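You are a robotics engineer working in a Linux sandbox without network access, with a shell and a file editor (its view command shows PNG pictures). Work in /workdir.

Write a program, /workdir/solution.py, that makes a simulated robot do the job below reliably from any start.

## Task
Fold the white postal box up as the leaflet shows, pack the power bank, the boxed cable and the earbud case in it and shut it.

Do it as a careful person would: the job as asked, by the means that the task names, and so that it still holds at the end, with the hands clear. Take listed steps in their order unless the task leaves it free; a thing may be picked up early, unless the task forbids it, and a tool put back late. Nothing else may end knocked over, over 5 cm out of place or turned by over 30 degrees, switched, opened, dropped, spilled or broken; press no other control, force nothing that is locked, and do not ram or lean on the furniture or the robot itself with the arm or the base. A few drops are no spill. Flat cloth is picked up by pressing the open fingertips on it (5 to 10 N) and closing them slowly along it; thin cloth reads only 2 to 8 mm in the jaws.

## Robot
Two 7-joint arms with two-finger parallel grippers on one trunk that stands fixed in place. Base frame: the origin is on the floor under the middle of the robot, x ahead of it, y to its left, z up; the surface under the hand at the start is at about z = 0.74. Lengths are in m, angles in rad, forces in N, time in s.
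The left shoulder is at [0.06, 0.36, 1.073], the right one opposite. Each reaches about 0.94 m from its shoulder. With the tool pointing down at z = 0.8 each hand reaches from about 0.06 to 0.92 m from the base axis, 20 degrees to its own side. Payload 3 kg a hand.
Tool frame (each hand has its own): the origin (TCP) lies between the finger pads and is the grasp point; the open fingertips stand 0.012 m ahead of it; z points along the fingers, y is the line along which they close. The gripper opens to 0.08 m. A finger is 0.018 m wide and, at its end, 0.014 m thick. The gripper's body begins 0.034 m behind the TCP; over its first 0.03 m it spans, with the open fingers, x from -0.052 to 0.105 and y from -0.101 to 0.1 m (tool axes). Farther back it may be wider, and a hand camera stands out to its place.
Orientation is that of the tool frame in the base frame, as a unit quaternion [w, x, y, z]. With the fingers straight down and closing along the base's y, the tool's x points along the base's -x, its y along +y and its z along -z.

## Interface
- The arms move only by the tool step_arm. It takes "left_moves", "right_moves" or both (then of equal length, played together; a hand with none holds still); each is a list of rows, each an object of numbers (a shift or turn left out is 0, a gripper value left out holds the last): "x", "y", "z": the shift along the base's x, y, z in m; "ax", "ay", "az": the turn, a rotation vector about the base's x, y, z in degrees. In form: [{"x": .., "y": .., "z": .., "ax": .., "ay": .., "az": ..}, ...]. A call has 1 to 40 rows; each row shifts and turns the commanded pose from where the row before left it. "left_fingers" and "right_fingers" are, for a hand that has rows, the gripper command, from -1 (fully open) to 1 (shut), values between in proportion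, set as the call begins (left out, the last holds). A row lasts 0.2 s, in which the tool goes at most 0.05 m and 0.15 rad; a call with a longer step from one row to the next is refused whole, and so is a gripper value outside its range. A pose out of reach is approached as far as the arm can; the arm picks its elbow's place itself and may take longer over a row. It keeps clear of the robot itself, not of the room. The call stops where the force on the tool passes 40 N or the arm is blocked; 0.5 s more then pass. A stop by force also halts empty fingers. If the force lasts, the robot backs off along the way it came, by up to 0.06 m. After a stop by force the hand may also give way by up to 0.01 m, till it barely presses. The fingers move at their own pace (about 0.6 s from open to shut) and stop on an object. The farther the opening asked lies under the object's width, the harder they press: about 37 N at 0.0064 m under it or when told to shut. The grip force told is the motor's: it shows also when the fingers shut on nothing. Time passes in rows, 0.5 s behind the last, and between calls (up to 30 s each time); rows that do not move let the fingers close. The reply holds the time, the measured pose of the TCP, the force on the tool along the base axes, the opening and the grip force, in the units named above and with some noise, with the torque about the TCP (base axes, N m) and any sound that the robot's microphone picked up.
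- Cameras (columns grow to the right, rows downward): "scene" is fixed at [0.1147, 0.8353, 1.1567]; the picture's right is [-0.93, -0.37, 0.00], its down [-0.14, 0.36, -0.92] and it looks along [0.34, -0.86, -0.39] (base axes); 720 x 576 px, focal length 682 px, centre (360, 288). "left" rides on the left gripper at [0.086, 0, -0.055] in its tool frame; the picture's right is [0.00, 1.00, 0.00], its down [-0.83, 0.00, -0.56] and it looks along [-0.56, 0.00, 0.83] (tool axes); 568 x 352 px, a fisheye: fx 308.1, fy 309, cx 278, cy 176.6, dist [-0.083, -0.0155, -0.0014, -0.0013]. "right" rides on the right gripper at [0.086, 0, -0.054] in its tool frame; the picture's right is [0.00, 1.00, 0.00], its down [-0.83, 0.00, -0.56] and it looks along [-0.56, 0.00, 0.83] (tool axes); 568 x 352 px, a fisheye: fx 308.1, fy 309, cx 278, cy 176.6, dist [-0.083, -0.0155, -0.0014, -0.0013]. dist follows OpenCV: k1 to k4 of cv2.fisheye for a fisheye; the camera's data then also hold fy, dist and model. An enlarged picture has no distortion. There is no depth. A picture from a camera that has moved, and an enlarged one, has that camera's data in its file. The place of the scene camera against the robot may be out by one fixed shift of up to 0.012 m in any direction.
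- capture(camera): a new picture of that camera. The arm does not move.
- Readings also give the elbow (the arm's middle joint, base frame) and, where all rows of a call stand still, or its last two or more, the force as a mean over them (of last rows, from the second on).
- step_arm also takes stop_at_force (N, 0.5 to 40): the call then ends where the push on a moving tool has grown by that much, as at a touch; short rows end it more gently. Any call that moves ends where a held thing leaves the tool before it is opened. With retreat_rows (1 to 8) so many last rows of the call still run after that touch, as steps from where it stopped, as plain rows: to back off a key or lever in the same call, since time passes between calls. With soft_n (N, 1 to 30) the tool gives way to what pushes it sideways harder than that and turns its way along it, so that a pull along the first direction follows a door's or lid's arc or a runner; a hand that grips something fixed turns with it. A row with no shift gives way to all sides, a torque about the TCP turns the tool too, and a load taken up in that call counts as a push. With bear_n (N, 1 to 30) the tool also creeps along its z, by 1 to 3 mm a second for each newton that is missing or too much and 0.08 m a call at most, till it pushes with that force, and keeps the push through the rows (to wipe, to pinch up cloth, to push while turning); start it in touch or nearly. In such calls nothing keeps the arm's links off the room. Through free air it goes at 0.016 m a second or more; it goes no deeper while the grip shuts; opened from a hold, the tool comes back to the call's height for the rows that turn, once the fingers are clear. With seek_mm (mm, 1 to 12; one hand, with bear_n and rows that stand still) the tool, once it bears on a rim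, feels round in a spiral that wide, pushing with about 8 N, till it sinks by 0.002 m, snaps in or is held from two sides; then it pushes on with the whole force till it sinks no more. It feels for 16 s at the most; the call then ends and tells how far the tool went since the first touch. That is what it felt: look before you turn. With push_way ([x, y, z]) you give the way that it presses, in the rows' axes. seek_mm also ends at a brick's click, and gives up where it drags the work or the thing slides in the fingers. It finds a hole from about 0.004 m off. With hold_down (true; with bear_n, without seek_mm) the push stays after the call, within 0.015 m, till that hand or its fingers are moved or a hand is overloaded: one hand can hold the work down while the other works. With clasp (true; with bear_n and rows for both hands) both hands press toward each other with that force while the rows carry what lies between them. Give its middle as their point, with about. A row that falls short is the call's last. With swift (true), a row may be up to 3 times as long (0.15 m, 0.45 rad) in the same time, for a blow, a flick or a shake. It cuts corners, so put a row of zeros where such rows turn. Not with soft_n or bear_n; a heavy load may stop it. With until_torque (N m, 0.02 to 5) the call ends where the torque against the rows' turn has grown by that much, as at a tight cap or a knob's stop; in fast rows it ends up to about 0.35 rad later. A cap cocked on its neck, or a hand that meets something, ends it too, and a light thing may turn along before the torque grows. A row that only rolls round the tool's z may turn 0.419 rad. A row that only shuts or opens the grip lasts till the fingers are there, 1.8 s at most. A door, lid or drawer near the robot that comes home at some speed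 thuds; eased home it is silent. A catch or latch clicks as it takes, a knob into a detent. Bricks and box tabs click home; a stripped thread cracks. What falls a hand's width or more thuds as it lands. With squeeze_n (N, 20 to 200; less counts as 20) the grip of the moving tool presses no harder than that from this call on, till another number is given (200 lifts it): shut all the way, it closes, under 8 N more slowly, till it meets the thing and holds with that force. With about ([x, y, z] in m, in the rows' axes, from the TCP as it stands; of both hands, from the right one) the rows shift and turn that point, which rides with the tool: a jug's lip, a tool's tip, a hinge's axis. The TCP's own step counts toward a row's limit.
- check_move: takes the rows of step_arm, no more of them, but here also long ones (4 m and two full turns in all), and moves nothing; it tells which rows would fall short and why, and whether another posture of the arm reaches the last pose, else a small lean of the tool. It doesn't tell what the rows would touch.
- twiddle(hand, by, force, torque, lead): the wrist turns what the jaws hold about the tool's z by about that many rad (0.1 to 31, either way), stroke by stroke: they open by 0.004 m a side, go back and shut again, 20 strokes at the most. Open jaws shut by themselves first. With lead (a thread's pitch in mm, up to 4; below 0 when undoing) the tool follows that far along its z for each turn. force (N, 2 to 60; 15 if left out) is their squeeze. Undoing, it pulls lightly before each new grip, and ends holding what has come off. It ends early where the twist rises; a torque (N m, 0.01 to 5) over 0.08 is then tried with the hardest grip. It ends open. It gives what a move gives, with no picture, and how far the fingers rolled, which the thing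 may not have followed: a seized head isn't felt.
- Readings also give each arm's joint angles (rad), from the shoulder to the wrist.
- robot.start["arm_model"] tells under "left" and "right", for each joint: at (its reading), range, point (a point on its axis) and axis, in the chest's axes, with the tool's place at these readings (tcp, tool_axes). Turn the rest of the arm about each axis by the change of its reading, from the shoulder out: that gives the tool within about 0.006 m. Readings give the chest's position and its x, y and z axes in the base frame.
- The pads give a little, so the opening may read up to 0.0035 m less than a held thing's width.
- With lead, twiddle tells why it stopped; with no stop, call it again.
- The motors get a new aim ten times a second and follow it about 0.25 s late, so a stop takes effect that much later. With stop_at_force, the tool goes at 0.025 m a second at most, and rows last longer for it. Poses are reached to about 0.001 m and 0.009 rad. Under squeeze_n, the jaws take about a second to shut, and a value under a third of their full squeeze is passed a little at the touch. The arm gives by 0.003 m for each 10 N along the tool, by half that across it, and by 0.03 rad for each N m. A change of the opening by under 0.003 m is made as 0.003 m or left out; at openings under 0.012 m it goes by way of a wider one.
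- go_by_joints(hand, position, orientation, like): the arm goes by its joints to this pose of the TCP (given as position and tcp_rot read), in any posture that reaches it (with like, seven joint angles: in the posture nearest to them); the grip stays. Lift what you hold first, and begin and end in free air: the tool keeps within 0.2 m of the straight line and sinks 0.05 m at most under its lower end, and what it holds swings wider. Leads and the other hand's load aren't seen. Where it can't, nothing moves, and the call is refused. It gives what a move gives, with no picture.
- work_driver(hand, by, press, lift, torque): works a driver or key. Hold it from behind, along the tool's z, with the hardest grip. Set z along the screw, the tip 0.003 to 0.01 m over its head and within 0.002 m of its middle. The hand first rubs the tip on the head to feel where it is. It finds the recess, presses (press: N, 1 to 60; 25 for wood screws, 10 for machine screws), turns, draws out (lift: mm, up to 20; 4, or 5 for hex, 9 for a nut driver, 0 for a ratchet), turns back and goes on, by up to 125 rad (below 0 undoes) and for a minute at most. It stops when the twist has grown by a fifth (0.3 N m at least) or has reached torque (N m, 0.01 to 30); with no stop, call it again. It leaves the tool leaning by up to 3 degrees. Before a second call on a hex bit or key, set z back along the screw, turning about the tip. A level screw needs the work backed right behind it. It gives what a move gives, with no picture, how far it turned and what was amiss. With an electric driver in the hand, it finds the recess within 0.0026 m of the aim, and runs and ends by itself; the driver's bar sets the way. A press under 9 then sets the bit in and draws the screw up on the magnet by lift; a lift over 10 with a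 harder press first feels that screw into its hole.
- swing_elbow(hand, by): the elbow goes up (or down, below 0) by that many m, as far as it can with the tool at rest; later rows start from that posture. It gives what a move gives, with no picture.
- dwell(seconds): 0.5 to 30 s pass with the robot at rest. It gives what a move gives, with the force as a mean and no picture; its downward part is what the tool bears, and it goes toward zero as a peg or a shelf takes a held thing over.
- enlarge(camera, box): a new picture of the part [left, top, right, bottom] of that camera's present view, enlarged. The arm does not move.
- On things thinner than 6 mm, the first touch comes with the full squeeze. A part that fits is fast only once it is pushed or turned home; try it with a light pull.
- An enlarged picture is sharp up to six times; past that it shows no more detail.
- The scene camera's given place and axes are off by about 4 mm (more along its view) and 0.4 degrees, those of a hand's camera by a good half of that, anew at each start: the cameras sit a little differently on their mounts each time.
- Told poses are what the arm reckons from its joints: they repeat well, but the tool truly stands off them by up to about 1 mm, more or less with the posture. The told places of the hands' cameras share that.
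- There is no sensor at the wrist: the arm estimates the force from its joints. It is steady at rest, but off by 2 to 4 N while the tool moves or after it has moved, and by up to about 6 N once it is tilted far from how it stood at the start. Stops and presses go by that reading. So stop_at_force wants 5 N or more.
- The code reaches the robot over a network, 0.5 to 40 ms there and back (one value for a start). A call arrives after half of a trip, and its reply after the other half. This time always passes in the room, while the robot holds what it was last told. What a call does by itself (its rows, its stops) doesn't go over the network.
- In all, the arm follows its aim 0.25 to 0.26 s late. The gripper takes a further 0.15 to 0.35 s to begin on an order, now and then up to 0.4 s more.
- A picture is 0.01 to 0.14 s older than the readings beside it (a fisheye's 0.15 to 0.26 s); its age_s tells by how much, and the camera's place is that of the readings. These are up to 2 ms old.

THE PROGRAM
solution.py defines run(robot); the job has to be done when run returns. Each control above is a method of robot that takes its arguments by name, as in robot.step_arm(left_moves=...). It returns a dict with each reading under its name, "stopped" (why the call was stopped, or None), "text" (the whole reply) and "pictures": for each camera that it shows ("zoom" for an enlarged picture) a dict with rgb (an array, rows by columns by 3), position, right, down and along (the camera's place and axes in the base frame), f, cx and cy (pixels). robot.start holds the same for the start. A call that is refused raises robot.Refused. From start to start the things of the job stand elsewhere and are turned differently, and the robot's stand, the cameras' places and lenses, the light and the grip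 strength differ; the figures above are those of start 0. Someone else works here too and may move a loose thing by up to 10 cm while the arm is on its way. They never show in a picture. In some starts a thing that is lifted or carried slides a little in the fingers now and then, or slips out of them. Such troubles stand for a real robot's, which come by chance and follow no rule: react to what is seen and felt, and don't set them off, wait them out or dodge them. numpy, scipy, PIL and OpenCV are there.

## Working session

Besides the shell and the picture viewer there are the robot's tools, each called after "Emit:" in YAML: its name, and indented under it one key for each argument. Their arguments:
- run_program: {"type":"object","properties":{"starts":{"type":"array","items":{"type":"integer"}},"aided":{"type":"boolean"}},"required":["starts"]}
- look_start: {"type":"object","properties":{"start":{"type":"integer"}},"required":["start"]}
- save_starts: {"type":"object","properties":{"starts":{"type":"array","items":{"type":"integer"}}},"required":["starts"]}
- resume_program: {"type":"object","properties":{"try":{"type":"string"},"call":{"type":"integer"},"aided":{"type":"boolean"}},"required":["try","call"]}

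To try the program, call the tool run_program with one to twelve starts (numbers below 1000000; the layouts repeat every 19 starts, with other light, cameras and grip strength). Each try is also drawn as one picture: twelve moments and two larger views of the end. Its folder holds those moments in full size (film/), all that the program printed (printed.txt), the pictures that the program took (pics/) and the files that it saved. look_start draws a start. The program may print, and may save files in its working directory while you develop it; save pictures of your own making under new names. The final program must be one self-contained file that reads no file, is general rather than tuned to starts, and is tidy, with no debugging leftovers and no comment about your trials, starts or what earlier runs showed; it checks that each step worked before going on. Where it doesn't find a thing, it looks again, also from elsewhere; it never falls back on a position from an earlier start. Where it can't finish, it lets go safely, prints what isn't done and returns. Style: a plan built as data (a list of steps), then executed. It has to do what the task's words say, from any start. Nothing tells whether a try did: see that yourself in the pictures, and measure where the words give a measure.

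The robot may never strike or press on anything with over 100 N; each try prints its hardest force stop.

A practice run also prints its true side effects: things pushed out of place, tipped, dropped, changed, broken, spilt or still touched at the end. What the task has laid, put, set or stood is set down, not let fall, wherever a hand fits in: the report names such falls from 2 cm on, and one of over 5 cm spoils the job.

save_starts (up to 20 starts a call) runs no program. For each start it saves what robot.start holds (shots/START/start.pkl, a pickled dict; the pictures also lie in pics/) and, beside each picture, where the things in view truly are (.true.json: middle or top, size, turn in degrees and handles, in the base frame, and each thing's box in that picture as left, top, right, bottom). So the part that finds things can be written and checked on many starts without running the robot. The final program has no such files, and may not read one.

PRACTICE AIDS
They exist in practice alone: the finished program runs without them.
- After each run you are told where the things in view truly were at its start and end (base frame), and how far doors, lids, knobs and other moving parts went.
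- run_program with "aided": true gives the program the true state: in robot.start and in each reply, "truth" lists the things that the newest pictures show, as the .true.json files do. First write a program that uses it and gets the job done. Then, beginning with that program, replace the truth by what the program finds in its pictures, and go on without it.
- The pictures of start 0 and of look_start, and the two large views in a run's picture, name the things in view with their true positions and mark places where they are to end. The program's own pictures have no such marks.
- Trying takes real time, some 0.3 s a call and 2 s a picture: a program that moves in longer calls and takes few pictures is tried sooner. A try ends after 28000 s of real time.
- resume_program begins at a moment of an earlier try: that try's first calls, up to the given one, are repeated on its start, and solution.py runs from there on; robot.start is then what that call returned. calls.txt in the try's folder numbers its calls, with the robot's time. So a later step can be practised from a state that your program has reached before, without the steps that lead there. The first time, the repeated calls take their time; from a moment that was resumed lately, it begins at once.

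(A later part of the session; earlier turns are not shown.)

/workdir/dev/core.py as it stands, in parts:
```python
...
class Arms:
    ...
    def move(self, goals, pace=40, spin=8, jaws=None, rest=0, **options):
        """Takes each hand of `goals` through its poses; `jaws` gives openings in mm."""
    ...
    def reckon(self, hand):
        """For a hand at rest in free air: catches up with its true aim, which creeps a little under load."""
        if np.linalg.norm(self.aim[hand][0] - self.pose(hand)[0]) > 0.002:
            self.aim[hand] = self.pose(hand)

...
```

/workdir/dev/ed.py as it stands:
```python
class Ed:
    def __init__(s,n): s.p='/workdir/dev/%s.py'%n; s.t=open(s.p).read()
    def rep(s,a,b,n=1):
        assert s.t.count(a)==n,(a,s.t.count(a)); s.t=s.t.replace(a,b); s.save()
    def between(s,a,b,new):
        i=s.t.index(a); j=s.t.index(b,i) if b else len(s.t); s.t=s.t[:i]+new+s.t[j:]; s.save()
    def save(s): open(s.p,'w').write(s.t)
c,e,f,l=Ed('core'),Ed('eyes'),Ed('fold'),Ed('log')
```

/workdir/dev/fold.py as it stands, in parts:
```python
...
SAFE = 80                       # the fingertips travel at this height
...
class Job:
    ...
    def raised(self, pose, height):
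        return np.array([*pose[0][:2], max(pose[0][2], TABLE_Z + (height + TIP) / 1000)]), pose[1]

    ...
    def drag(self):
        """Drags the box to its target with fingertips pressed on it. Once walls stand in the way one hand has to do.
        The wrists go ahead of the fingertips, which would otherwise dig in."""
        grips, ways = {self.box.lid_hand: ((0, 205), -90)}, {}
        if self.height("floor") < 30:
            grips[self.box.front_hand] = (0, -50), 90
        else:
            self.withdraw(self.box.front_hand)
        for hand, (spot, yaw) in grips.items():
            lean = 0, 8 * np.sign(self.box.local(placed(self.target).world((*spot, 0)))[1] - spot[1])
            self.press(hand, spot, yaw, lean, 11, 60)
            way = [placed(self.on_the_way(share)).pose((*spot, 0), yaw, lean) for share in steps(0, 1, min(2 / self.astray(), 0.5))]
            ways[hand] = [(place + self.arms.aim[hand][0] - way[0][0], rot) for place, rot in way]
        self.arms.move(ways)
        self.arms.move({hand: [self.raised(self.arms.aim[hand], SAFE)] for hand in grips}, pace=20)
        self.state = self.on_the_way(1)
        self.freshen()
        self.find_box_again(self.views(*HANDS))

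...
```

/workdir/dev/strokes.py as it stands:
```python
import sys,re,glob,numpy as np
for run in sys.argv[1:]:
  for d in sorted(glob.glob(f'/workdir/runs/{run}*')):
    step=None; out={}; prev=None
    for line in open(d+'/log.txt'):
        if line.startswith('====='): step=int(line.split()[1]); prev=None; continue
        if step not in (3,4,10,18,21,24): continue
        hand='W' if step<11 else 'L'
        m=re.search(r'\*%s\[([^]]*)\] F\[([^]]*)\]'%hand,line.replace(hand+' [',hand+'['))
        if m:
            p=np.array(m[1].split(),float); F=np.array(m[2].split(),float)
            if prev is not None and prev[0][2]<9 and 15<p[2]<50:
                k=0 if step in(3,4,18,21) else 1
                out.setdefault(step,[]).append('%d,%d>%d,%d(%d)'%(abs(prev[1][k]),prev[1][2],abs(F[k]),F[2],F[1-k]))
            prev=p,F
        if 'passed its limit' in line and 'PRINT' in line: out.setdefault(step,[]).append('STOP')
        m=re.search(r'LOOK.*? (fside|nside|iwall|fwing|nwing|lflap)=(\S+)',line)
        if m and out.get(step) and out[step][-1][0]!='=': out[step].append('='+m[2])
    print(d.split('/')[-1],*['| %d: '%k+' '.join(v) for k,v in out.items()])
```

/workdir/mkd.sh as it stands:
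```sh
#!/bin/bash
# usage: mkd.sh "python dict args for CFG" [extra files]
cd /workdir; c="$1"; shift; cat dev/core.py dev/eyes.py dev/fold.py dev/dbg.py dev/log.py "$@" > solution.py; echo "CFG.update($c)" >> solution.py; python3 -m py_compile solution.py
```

```bash
cd /workdir && sed -i 's/(3,4,10,18,21,24)/(3,4,10,20,23,26)/; s/(3,4,18,21)/(3,4,20,23)/' dev/strokes.py && sed -n 55,210p runs/122_start8/log.txt | sed -e 's/  */ /g; s/\[ /[/g; s/ step / /' | cut -c1-190 | grep -v "ITEM\|AGREE"
```

```text
45 t80 *L [100.2 579.8 5.8] F[0 0 1] o46 d[0.1 -0.1 1.8] row 7 (left hand): the force on the tool changed by as much as w e37 j0.1 e35 j1.0
46 t82 *L [100.2 579.7 5.8] F[-1 0 2] o53 e37 j0.1 e35 j1.0
47 t83 *L [99.7 580.1 79.7] F[1 0 -1] o53 e36 j0.3 e35 j1.0
48 t84 *L [99.3 579.9 129.7] F[0 1 0] o80 e37 j0.5 e35 j1.0
50 t85 *L [99.2 579.6 169.3] F[2 0 0] o80 e37 j0.6 e35 j1.0
51 t86 *L [107. 504.6 169.8] F[1 1 1] o80 e35 j0.6 e35 j1.0
===== 2 lay the blank square call 51
52 t87 *L [104.5 464.2 169.8] F[-1 2 1] o80 e35 j0.6 e35 j1.0
53 t91 go_b *L [104.8 464.1 170.2] F[0 1 -1] o80 e58 j1.0 e35 j1.0
54 t93 *W [69.3 -0.1 170.5] F[1 1 -2] o80 e58 j1.0 e32 j1.0
55 t96 go_b *W [74. 0.6 170.2] F[1 1 -1] o80 e58 j1.0 e48 j0.8
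56 t98 *W [-0.5 -135.5 170. ] F[2 1 0] o80 e58 j1.0 e58 j1.0
 LOOK (57, 'right') [-0.9 0.8 -0.2] | x 0.3907 y -0.1789 yaw 3.80
59 t101 *L [-0.5 204.9 79.5] F[0 2 1] o60 e43 j0.6 e58 j1.0
60 t102 *L [0.1 205.7 13.2] F[1 2 0] o60 e41 j0.6 e58 j1.0
61 t104 *L [0.6 205.5 4.8] F[2 3 10] o60 e41 j0.6 e58 j1.0
62 t105 L [0.5 205.5 4.8] F[1 3 11] o60 *W [0.2 -50.1 80.3] F[2 0 -1] o60 e41 j0.6 e45 j0.7
63 t106 L [0.5 205.5 4.7] F[1 3 11] o60 *W [0.1 -50.5 13.6] F[2 0 0] o60 e41 j0.6 e46 j0.6
64 t108 L [0.5 205.5 4.8] F[2 3 10] o60 *W [-0.2 -50.5 4.6] F[0 -2 14] o60 e41 j0.6 e46 j0.6
65 t109 L [0.5 205.5 4.8] F[2 3 11] o60 *W [-0.2 -50.4 4.7] F[0 -1 12] o60 e41 j0.6 e46 j0.6
66 t110 *L [2.6 208.7 4.9] F[0 1 -1] o60 d[-76.3 -104.6 4.3] *W [3.2 -46.2 5.2] F[0 1 0] o60 d[-61.5 -104.2 3.8] row 5 (right hand): the force on the tool passed its limit at 40 e41 j0.6 e46
 PRINT the arm stopped: stopped in row 5 (right hand): the force on the tool passed its limit at 40 N (the readings are from after the stop); the commanded pose is now the measured one
67 t111 *W [2.9 -46.3 4.9] F[0 1 0] o67 e41 j0.6 e46 j0.6
68 t113 *W [3. -46.7 80. ] F[0 0 -1] o67 e41 j0.6 e44 j0.6
69 t114 *W [-0.1 -86. 80.1] F[1 1 -1] o67 e41 j0.6 e45 j0.6
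70 t115 *L [2.8 208.8 4.9] F[0 1 -1] o67 e41 j0.6 e45 j0.6
71 t116 *L [3.1 208.8 79.4] F[0 3 0] o67 e43 j0.6 e45 j0.6
72 t117 *L [5.5 248.7 79.5] F[0 2 0] o67 e46 j0.6 e45 j0.6
73 t119 *L [105.7 461. 170.3] F[0 0 0] o80 e60 j0.9 e45 j0.6
74 t120 go_b *L [105.3 463.1 170.5] F[-1 1 0] o80 e59 j1.0 e45 j0.6
75 t122 *W [73.6 -2.8 170.3] F[1 0 -1] o80 e59 j1.0 e44 j0.9
76 t123 go_b *W [74.1 -1.2 170.1] F[2 1 -1] o80 e59 j1.0 e48 j0.8
77 t124 *L [105.1 462.5 350.2] F[2 1 -2] o80 *W [74.2 -1.7 350. ] F[2 0 -2] o80 e59 j1.4 e53 j1.3
78 t127 *L [107.1 422.2 389.1] F[0 0 0] o80 *W [74.4 -76.1 389.1] F[1 1 0] o80 e50 j1.3 e50 j1.3
81 t129 *L [47.8 426.3 389. ] F[2 0 1] o80 *W [14.1 -72. 389.2] F[2 0 -1] o80 e49 j1.7 e49 j1.7
 LOOK (83, 'right') [-2. -2.2 -0.1] | x 0.3922 y -0.1772 yaw 3.55
85 t134 *L [96.7 462.6 170.1] F[0 -1 0] o80 e30 j1.1 e49 j1.7
86 t137 go_b *L [101.4 462.3 169.9] F[1 2 0] o80 e58 j1.0 e49 j1.7
87 t139 *W [67.8 -1.2 170.5] F[1 0 1] o80 e58 j1.0 e25 j1.1
88 t141 go_b *W [72.5 -2. 169.8] F[2 1 -1] o80 e58 j1.0 e48 j0.8
89 t144 *L [0.3 329.3 170.2] F[1 1 0] o80 e53 j0.9 e48 j0.8
90 t146 *W [0.5 -135.5 169.6] F[0 -1 0] o80 e53 j0.9 e58 j1.0
 LOOK (92, 'right') [-0.5 0.7 -0.2] | x 0.3933 y -0.1743 yaw 3.49
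94 t147 *L [-0.6 204.4 80.3] F[0 1 0] o60 e41 j0.6 e58 j1.0
95 t148 *L [-0.1 204.4 13.4] F[-2 1 -1] o60 e38 j0.5 e58 j1.0
96 t150 *L [0.5 204.1 4.5] F[-1 4 12] o60 e38 j0.5 e58 j1.0
97 t151 *L [0.5 204. 4.5] F[-1 2 12] o60 e38 j0.5 e58 j1.0
98 t152 L [0.5 204.1 4.5] F[-1 0 11] o60 *W [0.2 -50.3 80.5] F[0 0 0] o60 e38 j0.5 e45 j0.7
99 t154 L [0.5 204.1 4.5] F[-1 2 12] o60 *W [0.4 -50.6 14.2] F[2 0 -1] o60 e38 j0.5 e45 j0.6
100 t155 L [0.5 204.1 4.5] F[-1 2 12] o60 *W [0.1 -50.6 4.4] F[-1 -1 13] o60 e38 j0.5 e46 j0.6
101 t156 *L [3.4 208.1 5.1] F[1 2 1] o60 d[-77. -110.1 4.3] *W [3.1 -46.2 4.9] F[2 1 0] o60 d[-63.5 -108.7 4.3] row 5 (right hand): the force on the tool passed its limit at 40 e39 j0.5 e45 
 PRINT the arm stopped: stopped in row 5 (right hand): the force on the tool passed its limit at 40 N (the readings are from after the stop); the commanded pose is now the measured one
102 t157 *L [3.1 207.3 5. ] F[1 2 0] o67 e39 j0.5 e45 j0.6
103 t159 *L [3.1 207.8 79.3] F[1 1 0] o67 e41 j0.5 e45 j0.6
104 t160 *L [5.3 247.9 79.8] F[0 1 0] o67 e43 j0.5 e45 j0.6
105 t161 *W [2.9 -46.4 5. ] F[2 1 -1] o67 e43 j0.5 e45 j0.6
106 t162 *W [3.2 -45.9 79.3] F[1 0 -1] o67 e43 j0.5 e43 j0.6
107 t163 *W [1. -86.1 80. ] F[2 2 0] o67 e43 j0.5 e45 j0.6
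108 t165 *L [99.5 456.9 170.3] F[1 0 -1] o80 e58 j0.8 e45 j0.6
109 t166 go_b *L [100.5 459.4 170.3] F[1 0 -1] o80 e58 j1.0 e45 j0.6
110 t168 *W [71.1 -6.7 169.7] F[-1 2 -2] o80 e58 j1.0 e44 j0.9
111 t168 go_b *W [71.6 -5.6 169.9] F[0 1 0] o80 e58 j1.0 e48 j0.8
112 t170 *L [99.7 459.5 349.7] F[0 2 0] o80 *W [71.3 -5.6 350.5] F[1 1 -1] o80 e59 j1.4 e53 j1.3
113 t173 *L [105.5 468.3 389. ] F[1 2 -1] o80 *W [69.2 -130. 389.6] F[1 1 0] o80 e52 j1.4 e52 j1.4
116 t175 *L [45.2 471.8 389.1] F[0 0 1] o80 *W [8.5 -126.4 389.5] F[2 1 0] o80 e50 j1.7 e51 j1.7
 LOOK (118, 'right') [-2.3 -1.8 -0.2] | x 0.3935 y -0.1728 yaw 3.44
120 t180 *L [94.4 457.9 170.2] F[1 1 1] o80 e30 j1.1 e51 j1.7
121 t182 go_b *L [99.2 457.7 170.2] F[-1 2 1] o80 e58 j1.0 e51 j1.7
122 t184 *W [66.6 -6.5 170.8] F[1 -1 0] o80 e58 j1.0 e25 j1.1
123 t186 go_b *W [71.1 -6.3 170.3] F[2 0 -1] o80 e58 j1.0 e48 j0.8
124 t188 *L [-0. 329.7 170.2] F[0 2 1] o80 e53 j0.9 e48 j0.8
125 t190 *W [0.5 -135.1 169.4] F[0 0 -1] o80 e53 j0.9 e58 j1.0
 LOOK (127, 'right') [-0.6 0.5 -0.3] | x 0.3951 y -0.1705 yaw 3.25
129 t192 *L [-0. 205.6 79.6] F[2 1 0] o60 e42 j0.6 e58 j1.0
130 t193 *L [-0.4 204.9 13.9] F[1 1 -1] o60 e39 j0.5 e58 j1.0
131 t195 *L [0. 204.9 4.7] F[1 3 11] o60 e39 j0.5 e58 j1.0
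132 t196 L [0. 204.9 4.7] F[0 1 12] o60 *W [0.6 -50.2 79.9] F[0 2 0] o60 e39 j0.5 e45 j0.7
133 t197 L [0. 204.9 4.7] F[1 4 13] o60 *W [0.4 -50.4 13.9] F[2 0 0] o60 e39 j0.5 e45 j0.6
134 t199 L [0. 204.9 4.7] F[1 3 12] o60 *W [0.4 -50.4 4.7] F[0 -2 14] o60 e39 j0.5 e45 j0.6
135 t200 L [0. 204.9 4.7] F[1 3 12] o60 *W [0.4 -50.5 4.7] F[1 1 11] o60 e39 j0.5 e45 j0.6
136 t204 *L [32.5 250.3 5.1] F[1 2 1] o60 d[-46.3 -66.3 4.5] *W [27. -3.3 4.9] F[1 2 0] o60 d[-38.4 -64.6 3.6] row 19 (right hand): the force on the tool passed its limit at 4 e42 j0.4 e44 j
 PRINT the arm stopped: stopped in row 19 (right hand): the force on the tool passed its limit at 40 N (the readings are from after the stop); the commanded pose is now the measured one
137 t205 *L [32.6 250.2 5.1] F[1 2 0] o67 e42 j0.4 e44 j0.7
138 t207 *L [33. 250.8 79.6] F[2 2 -1] o67 e44 j0.5 e44 j0.7
139 t208 *L [34.9 290.1 80. ] F[1 2 0] o67 e46 j0.5 e44 j0.7
140 t209 *W [26.9 -4.1 5.2] F[2 1 0] o67 e46 j0.5 e44 j0.7
141 t211 *W [26.9 -3.8 79.7] F[1 0 -1] o67 e46 j0.5 e44 j0.7
142 t212 *W [24.5 -43.7 80.1] F[2 1 0] o67 e46 j0.5 e45 j0.7
143 t213 *L [95.1 454.3 170.1] F[3 0 0] o80 e58 j0.8 e45 j0.7
144 t214 go_b *L [95.7 455.7 169.7] F[0 1 1] o80 e58 j1.0 e45 j0.7
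145 t215 *W [69. -10.4 170.3] F[1 0 -1] o80 e58 j1.0 e46 j0.9
146 t216 go_b *W [70. -8.4 170.5] F[1 2 -2] o80 e58 j1.0 e48 j0.8
147 t218 *L [95.8 455.2 350.6] F[1 1 -1] o80 *W [69.9 -9.4 349.7] F[1 2 -1] o80 e59 j1.4 e53 j1.3
148 t221 *L [95.5 365.3 390.1] F[0 2 1] o80 *W [73.1 -33.8 389.4] F[2 2 -1] o80 e48 j1.3 e48 j1.3
151 t222 *L [35.7 369.1 390.1] F[1 1 1] o80 *W [12.8 -30.4 389. ] F[1 0 -1] o80 e46 j1.6 e47 j1.6
 LOOK (153, 'right') [-1.3 -2. -0.2] | x 0.4156 y -0.1316 yaw 2.03
155 t227 *L [59.4 420.8 170.5] F[1 2 2] o80 e29 j1.1 e47 j1.6
156 t230 go_b *L [63.9 419.7 170.1] F[1 2 0] o80 e58 j1.0 e47 j1.6
157 t231 *W [43.3 -45.7 169.8] F[1 1 -1] o80 e58 j1.0 e25 j1.2
158 t234 go_b *W [48. -44.8 170.4] F[0 0 -1] o80 e58 j1.0 e48 j0.8
159 t235 *L [0.4 329.6 170.3] F[-1 1 0] o80 e55 j1.0 e48 j0.8
160 t237 *W [-0.6 -135.2 169.9] F[3 2 0] o80 e56 j1.0 e55 j0.9
 LOOK (162, 'right') [-0.1 -0.1 -0.2] | x 0.4167 y -0.1297 yaw 1.96
164 t239 *L [0.1 204.7 80. ] F[1 0 0] o60 e46 j0.6 e55 j0.9
165 t240 *L [-0.1 205. 13.4] F[0 2 1] o60 e44 j0.5 e55 j0.9
166 t242 *L [0.6 205. 4.6] F[0 2 10] o60 e44 j0.5 e55 j0.9
167 t243 L [0.6 205. 4.5] F[0 1 11] o60 *W [0.1 -50.5 80.1] F[1 1 1] o60 e44 j0.5 e43 j0.7
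168 t244 L [0.5 204.9 4.5] F[0 3 11] o60 *W [-0.2 -50.2 13.6] F[2 1 1] o60 e44 j0.5 e43 j0.6
169 t246 L [0.5 204.9 4.5] F[0 3 11] o60 *W [-0.4 -51. 4.6] F[-2 -5 14] o60 e44 j0.5 e43 j0.7
170 t246 L [0.5 204.9 4.5] F[0 3 11] o60 *W [-0.4 -51.1 4.6] F[2 1 12] o60 e44 j0.5 e43 j0.7
171 t253 *L [56.3 291. 4.7] F[-5 -2 11] o59 *W [49. 35.4 4.9] F[-3 -4 12] o60 e49 j0.5 e39 j0.8
172 t255 *L [57.4 293.7 79.6] F[1 1 0] o60 *W [49.3 35.8 78.9] F[1 0 -1] o60 d[0.9 -0.6 -1.2] e51 j0.6 e40 j0.9
173 t256 *L [-1.2 328.2 170.6] F[1 1 0] o80 e58 j0.9 e40 j0.9
174 t257 go_b *L [0.2 329.6 169.7] F[2 2 0] o80 e58 j1.0 e40 j0.9
175 t258 *W [1.4 -137.1 170. ] F[0 1 0] o80 e58 j1.0 e45 j0.9
176 t259 go_b *W [0.1 -134.8 170.3] F[2 1 -1] o80 e58 j1.0 e48 j0.8
```

```bash
cd /workdir && python3 - <<'P'
exec(open('/workdir/dev/ed.py').read())
f.rep('''        self.arms.move(ways)
        self.arms.move({hand: [self.raised(self.arms.aim[hand], SAFE)] for hand in grips}, pace=20)
''','''        self.arms.move(ways, bear_n=9)
        self.arms.move({hand: [self.raised(self.arms.aim[hand], SAFE)] for hand in grips}, pace=20, rest=1)
        for hand in grips:
            self.arms.reckon(hand)
''')
P
./mkd.sh "last=4"
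```

```text
(no output)
```

Emit:
run_program:
  starts: [8,9,3]
  aided: true

```text
start 8: the program ran to its end; ended at 367 s after 274 calls; force stops 3, the hardest at 40 N; side effects: post box is still touched; picture: runs/125_start8/film.png
truly, at the start (base frame, m): white postal box middle [0.392, -0.18, 0.741], turned 4.0 degrees; power bank middle [0.452, 0.261, 0.75], turned 130.0 degrees; white postal box inside top [0.392, -0.178, 0.743], turned 4.0 degrees; boxed cable middle [0.56, -0.39, 0.75], turned -164.0 degrees; earbud case middle [0.295, -0.456, 0.75], turned 16.0 degrees; white postal box right lid wing middle [0.492, 0.024, 0.741], turned to 0.0 degrees (shut 90.0, open 0.0); white postal box right back ear middle [0.508, -0.073, 0.741], turned to 0.0 degrees (shut 90.0, open 0.0); white postal box inner wall middle [0.402, -0.33, 0.741], turned to 0.0 degrees (shut 90.0, open 0.0); white postal box wall top middle [0.4, -0.304, 0.741], turned to -0.0 degrees (shut 90.0, open 0.0); white postal box front wall middle [0.399, -0.279, 0.741], turned to -0.0 degrees (shut 90.0, open 0.0); white postal box lid middle [0.378, 0.013, 0.741], turned to 0.0 degrees (shut 90.0, open 0.0); box leaflet middle [0.769, -0.101, 0.873], turned -84.0 degrees; white postal box back wall middle [0.385, -0.081, 0.741], turned to -0.0 degrees (shut 90.0, open 0.0); white postal box lid flap middle [0.372, 0.103, 0.741], turned to 0.0 degrees (shut 90.0, open 0.0); white postal box left front ear middle [0.275, -0.29, 0.741], turned to -0.0 degrees (shut 90.0, open 0.0); white postal box right front ear middle [0.523, -0.272, 0.741], turned to -0.0 degrees (shut 90.0, open 0.0)
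truly, at the end (base frame, m): white postal box middle [0.465, -0.04, 0.741], turned 0.0 degrees; power bank middle [0.45, 0.405, 0.75], turned -180.0 degrees; white postal box inside top [0.465, -0.038, 0.743], turned 0.0 degrees; boxed cable middle [0.56, -0.39, 0.75], turned -164.0 degrees; earbud case middle [0.391, -0.458, 0.75], turned 0.0 degrees; white postal box back wall middle [0.464, 0.06, 0.742], turned to 0.0 degrees (shut 90.0, open 0.0); white postal box right side middle [0.586, -0.039, 0.753], turned to 30.5 degrees (shut 90.0, open 0.0); white postal box left side middle [0.344, -0.041, 0.752], turned to 28.0 degrees (shut 90.0, open 0.0); white postal box front wall middle [0.466, -0.139, 0.742], turned to 0.0 degrees (shut 90.0, open 0.0); white postal box right back ear middle [0.585, 0.06, 0.753], turned to 0.0 degrees (shut 90.0, open 0.0); white postal box left back ear middle [0.343, 0.058, 0.752], turned to 0.0 degrees (shut 90.0, open 0.0); white postal box wall top middle [0.466, -0.165, 0.742], turned to -0.0 degrees (shut 90.0, open 0.0); white postal box lid middle [0.463, 0.154, 0.742], turned to -0.0 degrees (shut 90.0, open 0.0); white postal box right front ear middle [0.587, -0.14, 0.753], turned to 0.0 degrees (shut 90.0, open 0.0); white postal box left front ear middle [0.345, -0.142, 0.752], turned to 0.0 degrees (shut 90.0, open 0.0); white postal box inner wall middle [0.466, -0.19, 0.742], turned to -0.0 degrees (shut 90.0, open 0.0)
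truly, parts that move: white postal box right lid wing turns from 90 (shut) to 0 (open) degrees: 0 at the start, 0 to 0 on the way, 0 at the end; white postal box right back ear turns from 90 (shut) to 0 (open) degrees: 0 at the start, 0 to 0 on the way, 0 at the end; white postal box inner wall turns from 90 (shut) to 0 (open) degrees: 0 at the start, 0 to 0 on the way, -0 at the end; white postal box wall top turns from 90 (shut) to 0 (open) degrees: -0 at the start, -0 to -0 on the way, -0 at the end; white postal box front wall turns from 90 (shut) to 0 (open) degrees: -0 at the start, -0 to -0 on the way, 0 at the end; white postal box lid turns from 90 (shut) to 0 (open) degrees: 0 at the start, -0.1 to 0 on the way, -0 at the end; white postal box back wall turns from 90 (shut) to 0 (open) degrees: -0 at the start, -0 to -0 on the way, 0 at the end; white postal box lid flap turns from 90 (shut) to 0 (open) degrees: 0 at the start, 0 to 0 on the way, 0 at the end
[2] the arm stopped: stopped in row 6 (right hand): the force on the tool passed its limit at 40 N (the readings a
[2] the arm stopped: stopped in row 8 (right hand): the force on the tool passed its limit at 40 N (the readings a
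[4] the arm stopped: stopped in row 6 (left hand): the force on the tool passed its limit at 40 N (the readings ar
fside=39/31 nside=-3/? nside=36/28
[4] END call 274 t=366

start 9: the program ran to its end; ended at 227 s after 159 calls; force stops 0; side effects: post box is still touched; picture: runs/125_start9/film.png
truly, at the start (base frame, m): white postal box middle [0.372, 0.027, 0.741], turned -6.0 degrees; power bank middle [0.45, 0.487, 0.75], turned 154.0 degrees; white postal box inside top [0.372, 0.029, 0.743], turned -6.0 degrees; boxed cable middle [0.369, -0.252, 0.75], turned 57.0 degrees; earbud case middle [0.249, -0.221, 0.75], turned -21.0 degrees; box leaflet middle [0.663, 0.137, 0.873], turned -91.0 degrees; white postal box right lid wing middle [0.507, 0.21, 0.741], turned to 0.0 degrees (shut 90.0, open 0.0); white postal box right back ear middle [0.506, 0.112, 0.741], turned to 0.0 degrees (shut 90.0, open 0.0); white postal box lid flap middle [0.404, 0.308, 0.741], turned to 0.0 degrees (shut 90.0, open 0.0); white postal box lid middle [0.394, 0.219, 0.741], turned to 0.0 degrees (shut 90.0, open 0.0); white postal box back wall middle [0.383, 0.126, 0.741], turned to -0.0 degrees (shut 90.0, open 0.0); white postal box right front ear middle [0.484, -0.088, 0.741], turned to -0.0 degrees (shut 90.0, open 0.0); white postal box right side middle [0.495, 0.013, 0.741], turned to 0.0 degrees (shut 90.0, open 0.0); white postal box left lid wing middle [0.28, 0.235, 0.741], turned to 0.0 degrees (shut 90.0, open 0.0); white postal box inner wall middle [0.355, -0.122, 0.741], turned to 0.0 degrees (shut 90.0, open 0.0); white postal box wall top middle [0.358, -0.097, 0.741], turned to -0.0 degrees (shut 90.0, open 0.0)
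truly, at the end (base frame, m): white postal box middle [0.371, 0.059, 0.741], turned 1.0 degrees; power bank middle [0.45, 0.487, 0.75], turned 154.0 degrees; white postal box inside top [0.371, 0.061, 0.743], turned 1.0 degrees; boxed cable middle [0.393, -0.323, 0.75], turned 0.0 degrees; white postal box back wall middle [0.37, 0.158, 0.742], turned to 0.0 degrees (shut 90.0, open 0.0); white postal box left side middle [0.25, 0.058, 0.753], turned to 30.9 degrees (shut 90.0, open 0.0); white postal box right side middle [0.492, 0.06, 0.753], turned to 31.3 degrees (shut 90.0, open 0.0); white postal box front wall middle [0.372, -0.04, 0.742], turned to 0.0 degrees (shut 90.0, open 0.0); white postal box left back ear middle [0.249, 0.156, 0.753], turned to 0.0 degrees (shut 90.0, open 0.0); white postal box right back ear middle [0.491, 0.159, 0.753], turned to 0.0 degrees (shut 90.0, open 0.0); white postal box wall top middle [0.372, -0.066, 0.742], turned to -0.0 degrees (shut 90.0, open 0.0); white postal box lid middle [0.369, 0.252, 0.742], turned to -0.1 degrees (shut 90.0, open 0.0); white postal box left front ear middle [0.251, -0.044, 0.753], turned to 0.0 degrees (shut 90.0, open 0.0); white postal box right front ear middle [0.493, -0.042, 0.753], turned to 0.0 degrees (shut 90.0, open 0.0); white postal box inner wall middle [0.372, -0.092, 0.742], turned to -0.0 degrees (shut 90.0, open 0.0); white postal box left lid wing middle [0.255, 0.254, 0.742], turned to 0.0 degrees (shut 90.0, open 0.0)
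truly, parts that move: white postal box right lid wing turns from 90 (shut) to 0 (open) degrees: 0 at the start, 0 to 0 on the way, 0 at the end; white postal box right back ear turns from 90 (shut) to 0 (open) degrees: 0 at the start, 0 to 0 on the way, 0 at the end; white postal box lid flap turns from 90 (shut) to 0 (open) degrees: 0 at the start, 0 to 0 on the way, 0 at the end; white postal box lid turns from 90 (shut) to 0 (open) degrees: 0 at the start, -0.1 to 0 on the way, -0.1 at the end; white postal box back wall turns from 90 (shut) to 0 (open) degrees: -0 at the start, -0 to -0 on the way, 0 at the end; white postal box right front ear turns from 90 (shut) to 0 (open) degrees: -0 at the start, -0 to -0 on the way, 0 at the end; white postal box right side turns from 90 (shut) to 0 (open) degrees: 0 at the start, 0 to 67.8 on the way, 31.3 at the end; white postal box left lid wing turns from 90 (shut) to 0 (open) degrees: 0 at the start, 0 to 0 on the way, 0 at the end
fside=49/31 nside=40/31
[4] END call 159 t=227

start 3: the program ran to its end; ended at 323 s after 252 calls; force stops 0; side effects: post box is still touched; picture: runs/125_start3/film.png
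truly, at the start (base frame, m): white postal box middle [0.712, 0.056, 0.741], turned 6.0 degrees; power bank middle [0.613, 0.446, 0.75], turned -58.0 degrees; white postal box inside top [0.712, 0.058, 0.743], turned 6.0 degrees; boxed cable middle [0.597, -0.212, 0.75], turned -9.0 degrees; earbud case middle [0.697, -0.446, 0.75], turned 52.0 degrees; white postal box left front ear middle [0.6, -0.059, 0.741], turned to -0.0 degrees (shut 90.0, open 0.0); white postal box left lid wing middle [0.578, 0.239, 0.741], turned to 0.0 degrees (shut 90.0, open 0.0); white postal box inner wall middle [0.728, -0.094, 0.741], turned to 0.0 degrees (shut 90.0, open 0.0); white postal box left back ear middle [0.578, 0.141, 0.741], turned to 0.0 degrees (shut 90.0, open 0.0); white postal box wall top middle [0.725, -0.069, 0.741], turned to -0.0 degrees (shut 90.0, open 0.0); white postal box front wall middle [0.723, -0.043, 0.741], turned to -0.0 degrees (shut 90.0, open 0.0); white postal box lid middle [0.691, 0.248, 0.741], turned to 0.0 degrees (shut 90.0, open 0.0); white postal box left side middle [0.589, 0.043, 0.741], turned to 0.0 degrees (shut 90.0, open 0.0); white postal box lid flap middle [0.682, 0.337, 0.741], turned to 0.0 degrees (shut 90.0, open 0.0); white postal box back wall middle [0.701, 0.155, 0.741], turned to -0.0 degrees (shut 90.0, open 0.0); white postal box right front ear middle [0.846, -0.032, 0.741], turned to -0.0 degrees (shut 90.0, open 0.0)
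truly, at the end (base frame, m): white postal box middle [0.68, -0.056, 0.741], turned 11.0 degrees; power bank middle [0.613, 0.446, 0.75], turned -58.0 degrees; white postal box inside top [0.679, -0.054, 0.743], turned 11.0 degrees; boxed cable middle [0.562, -0.45, 0.75], turned 0.0 degrees; earbud case middle [0.697, -0.446, 0.75], turned 52.0 degrees; white postal box back wall middle [0.661, 0.042, 0.742], turned to 0.0 degrees (shut 90.0, open 0.0); white postal box left side middle [0.559, -0.079, 0.749], turned to 19.7 degrees (shut 90.0, open 0.0); white postal box front wall middle [0.698, -0.153, 0.742], turned to 0.0 degrees (shut 90.0, open 0.0); white postal box right side middle [0.799, -0.033, 0.752], turned to 26.4 degrees (shut 90.0, open 0.0); white postal box left back ear middle [0.541, 0.018, 0.749], turned to 0.0 degrees (shut 90.0, open 0.0); white postal box right back ear middle [0.781, 0.064, 0.751], turned to 0.0 degrees (shut 90.0, open 0.0); white postal box wall top middle [0.703, -0.179, 0.742], turned to -0.0 degrees (shut 90.0, open 0.0); white postal box lid middle [0.644, 0.134, 0.742], turned to -0.1 degrees (shut 90.0, open 0.0); white postal box left front ear middle [0.578, -0.179, 0.749], turned to 0.0 degrees (shut 90.0, open 0.0); white postal box inner wall middle [0.708, -0.204, 0.742], turned to -0.0 degrees (shut 90.0, open 0.0); white postal box right front ear middle [0.818, -0.133, 0.752], turned to -0.0 degrees (shut 90.0, open 0.0)
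truly, parts that move: white postal box left front ear turns from 90 (shut) to 0 (open) degrees: -0 at the start, -0 to -0 on the way, 0 at the end; white postal box left lid wing turns from 90 (shut) to 0 (open) degrees: 0 at the start, 0 to 0.1 on the way, 0.1 at the end; white postal box inner wall turns from 90 (shut) to 0 (open) degrees: 0 at the start, 0 to 0 on the way, -0 at the end; white postal box left back ear turns from 90 (shut) to 0 (open) degrees: 0 at the start, 0 to 0 on the way, 0 at the end; white postal box wall top turns from 90 (shut) to 0 (open) degrees: -0 at the start, -0 to -0 on the way, -0 at the end; white postal box front wall turns from 90 (shut) to 0 (open) degrees: -0 at the start, -0 to -0 on the way, 0 at the end; white postal box lid turns from 90 (shut) to 0 (open) degrees: 0 at the start, -0.1 to 0 on the way, -0.1 at the end; white postal box left side turns from 90 (shut) to 0 (open) degrees: 0 at the start, 0 to 48.1 on the way, 19.7 at the end
[4] the near side is lifted by only -0 mm
fside=32/27 nside=-3/0 nside=25/20
[4] END call 252 t=322
```

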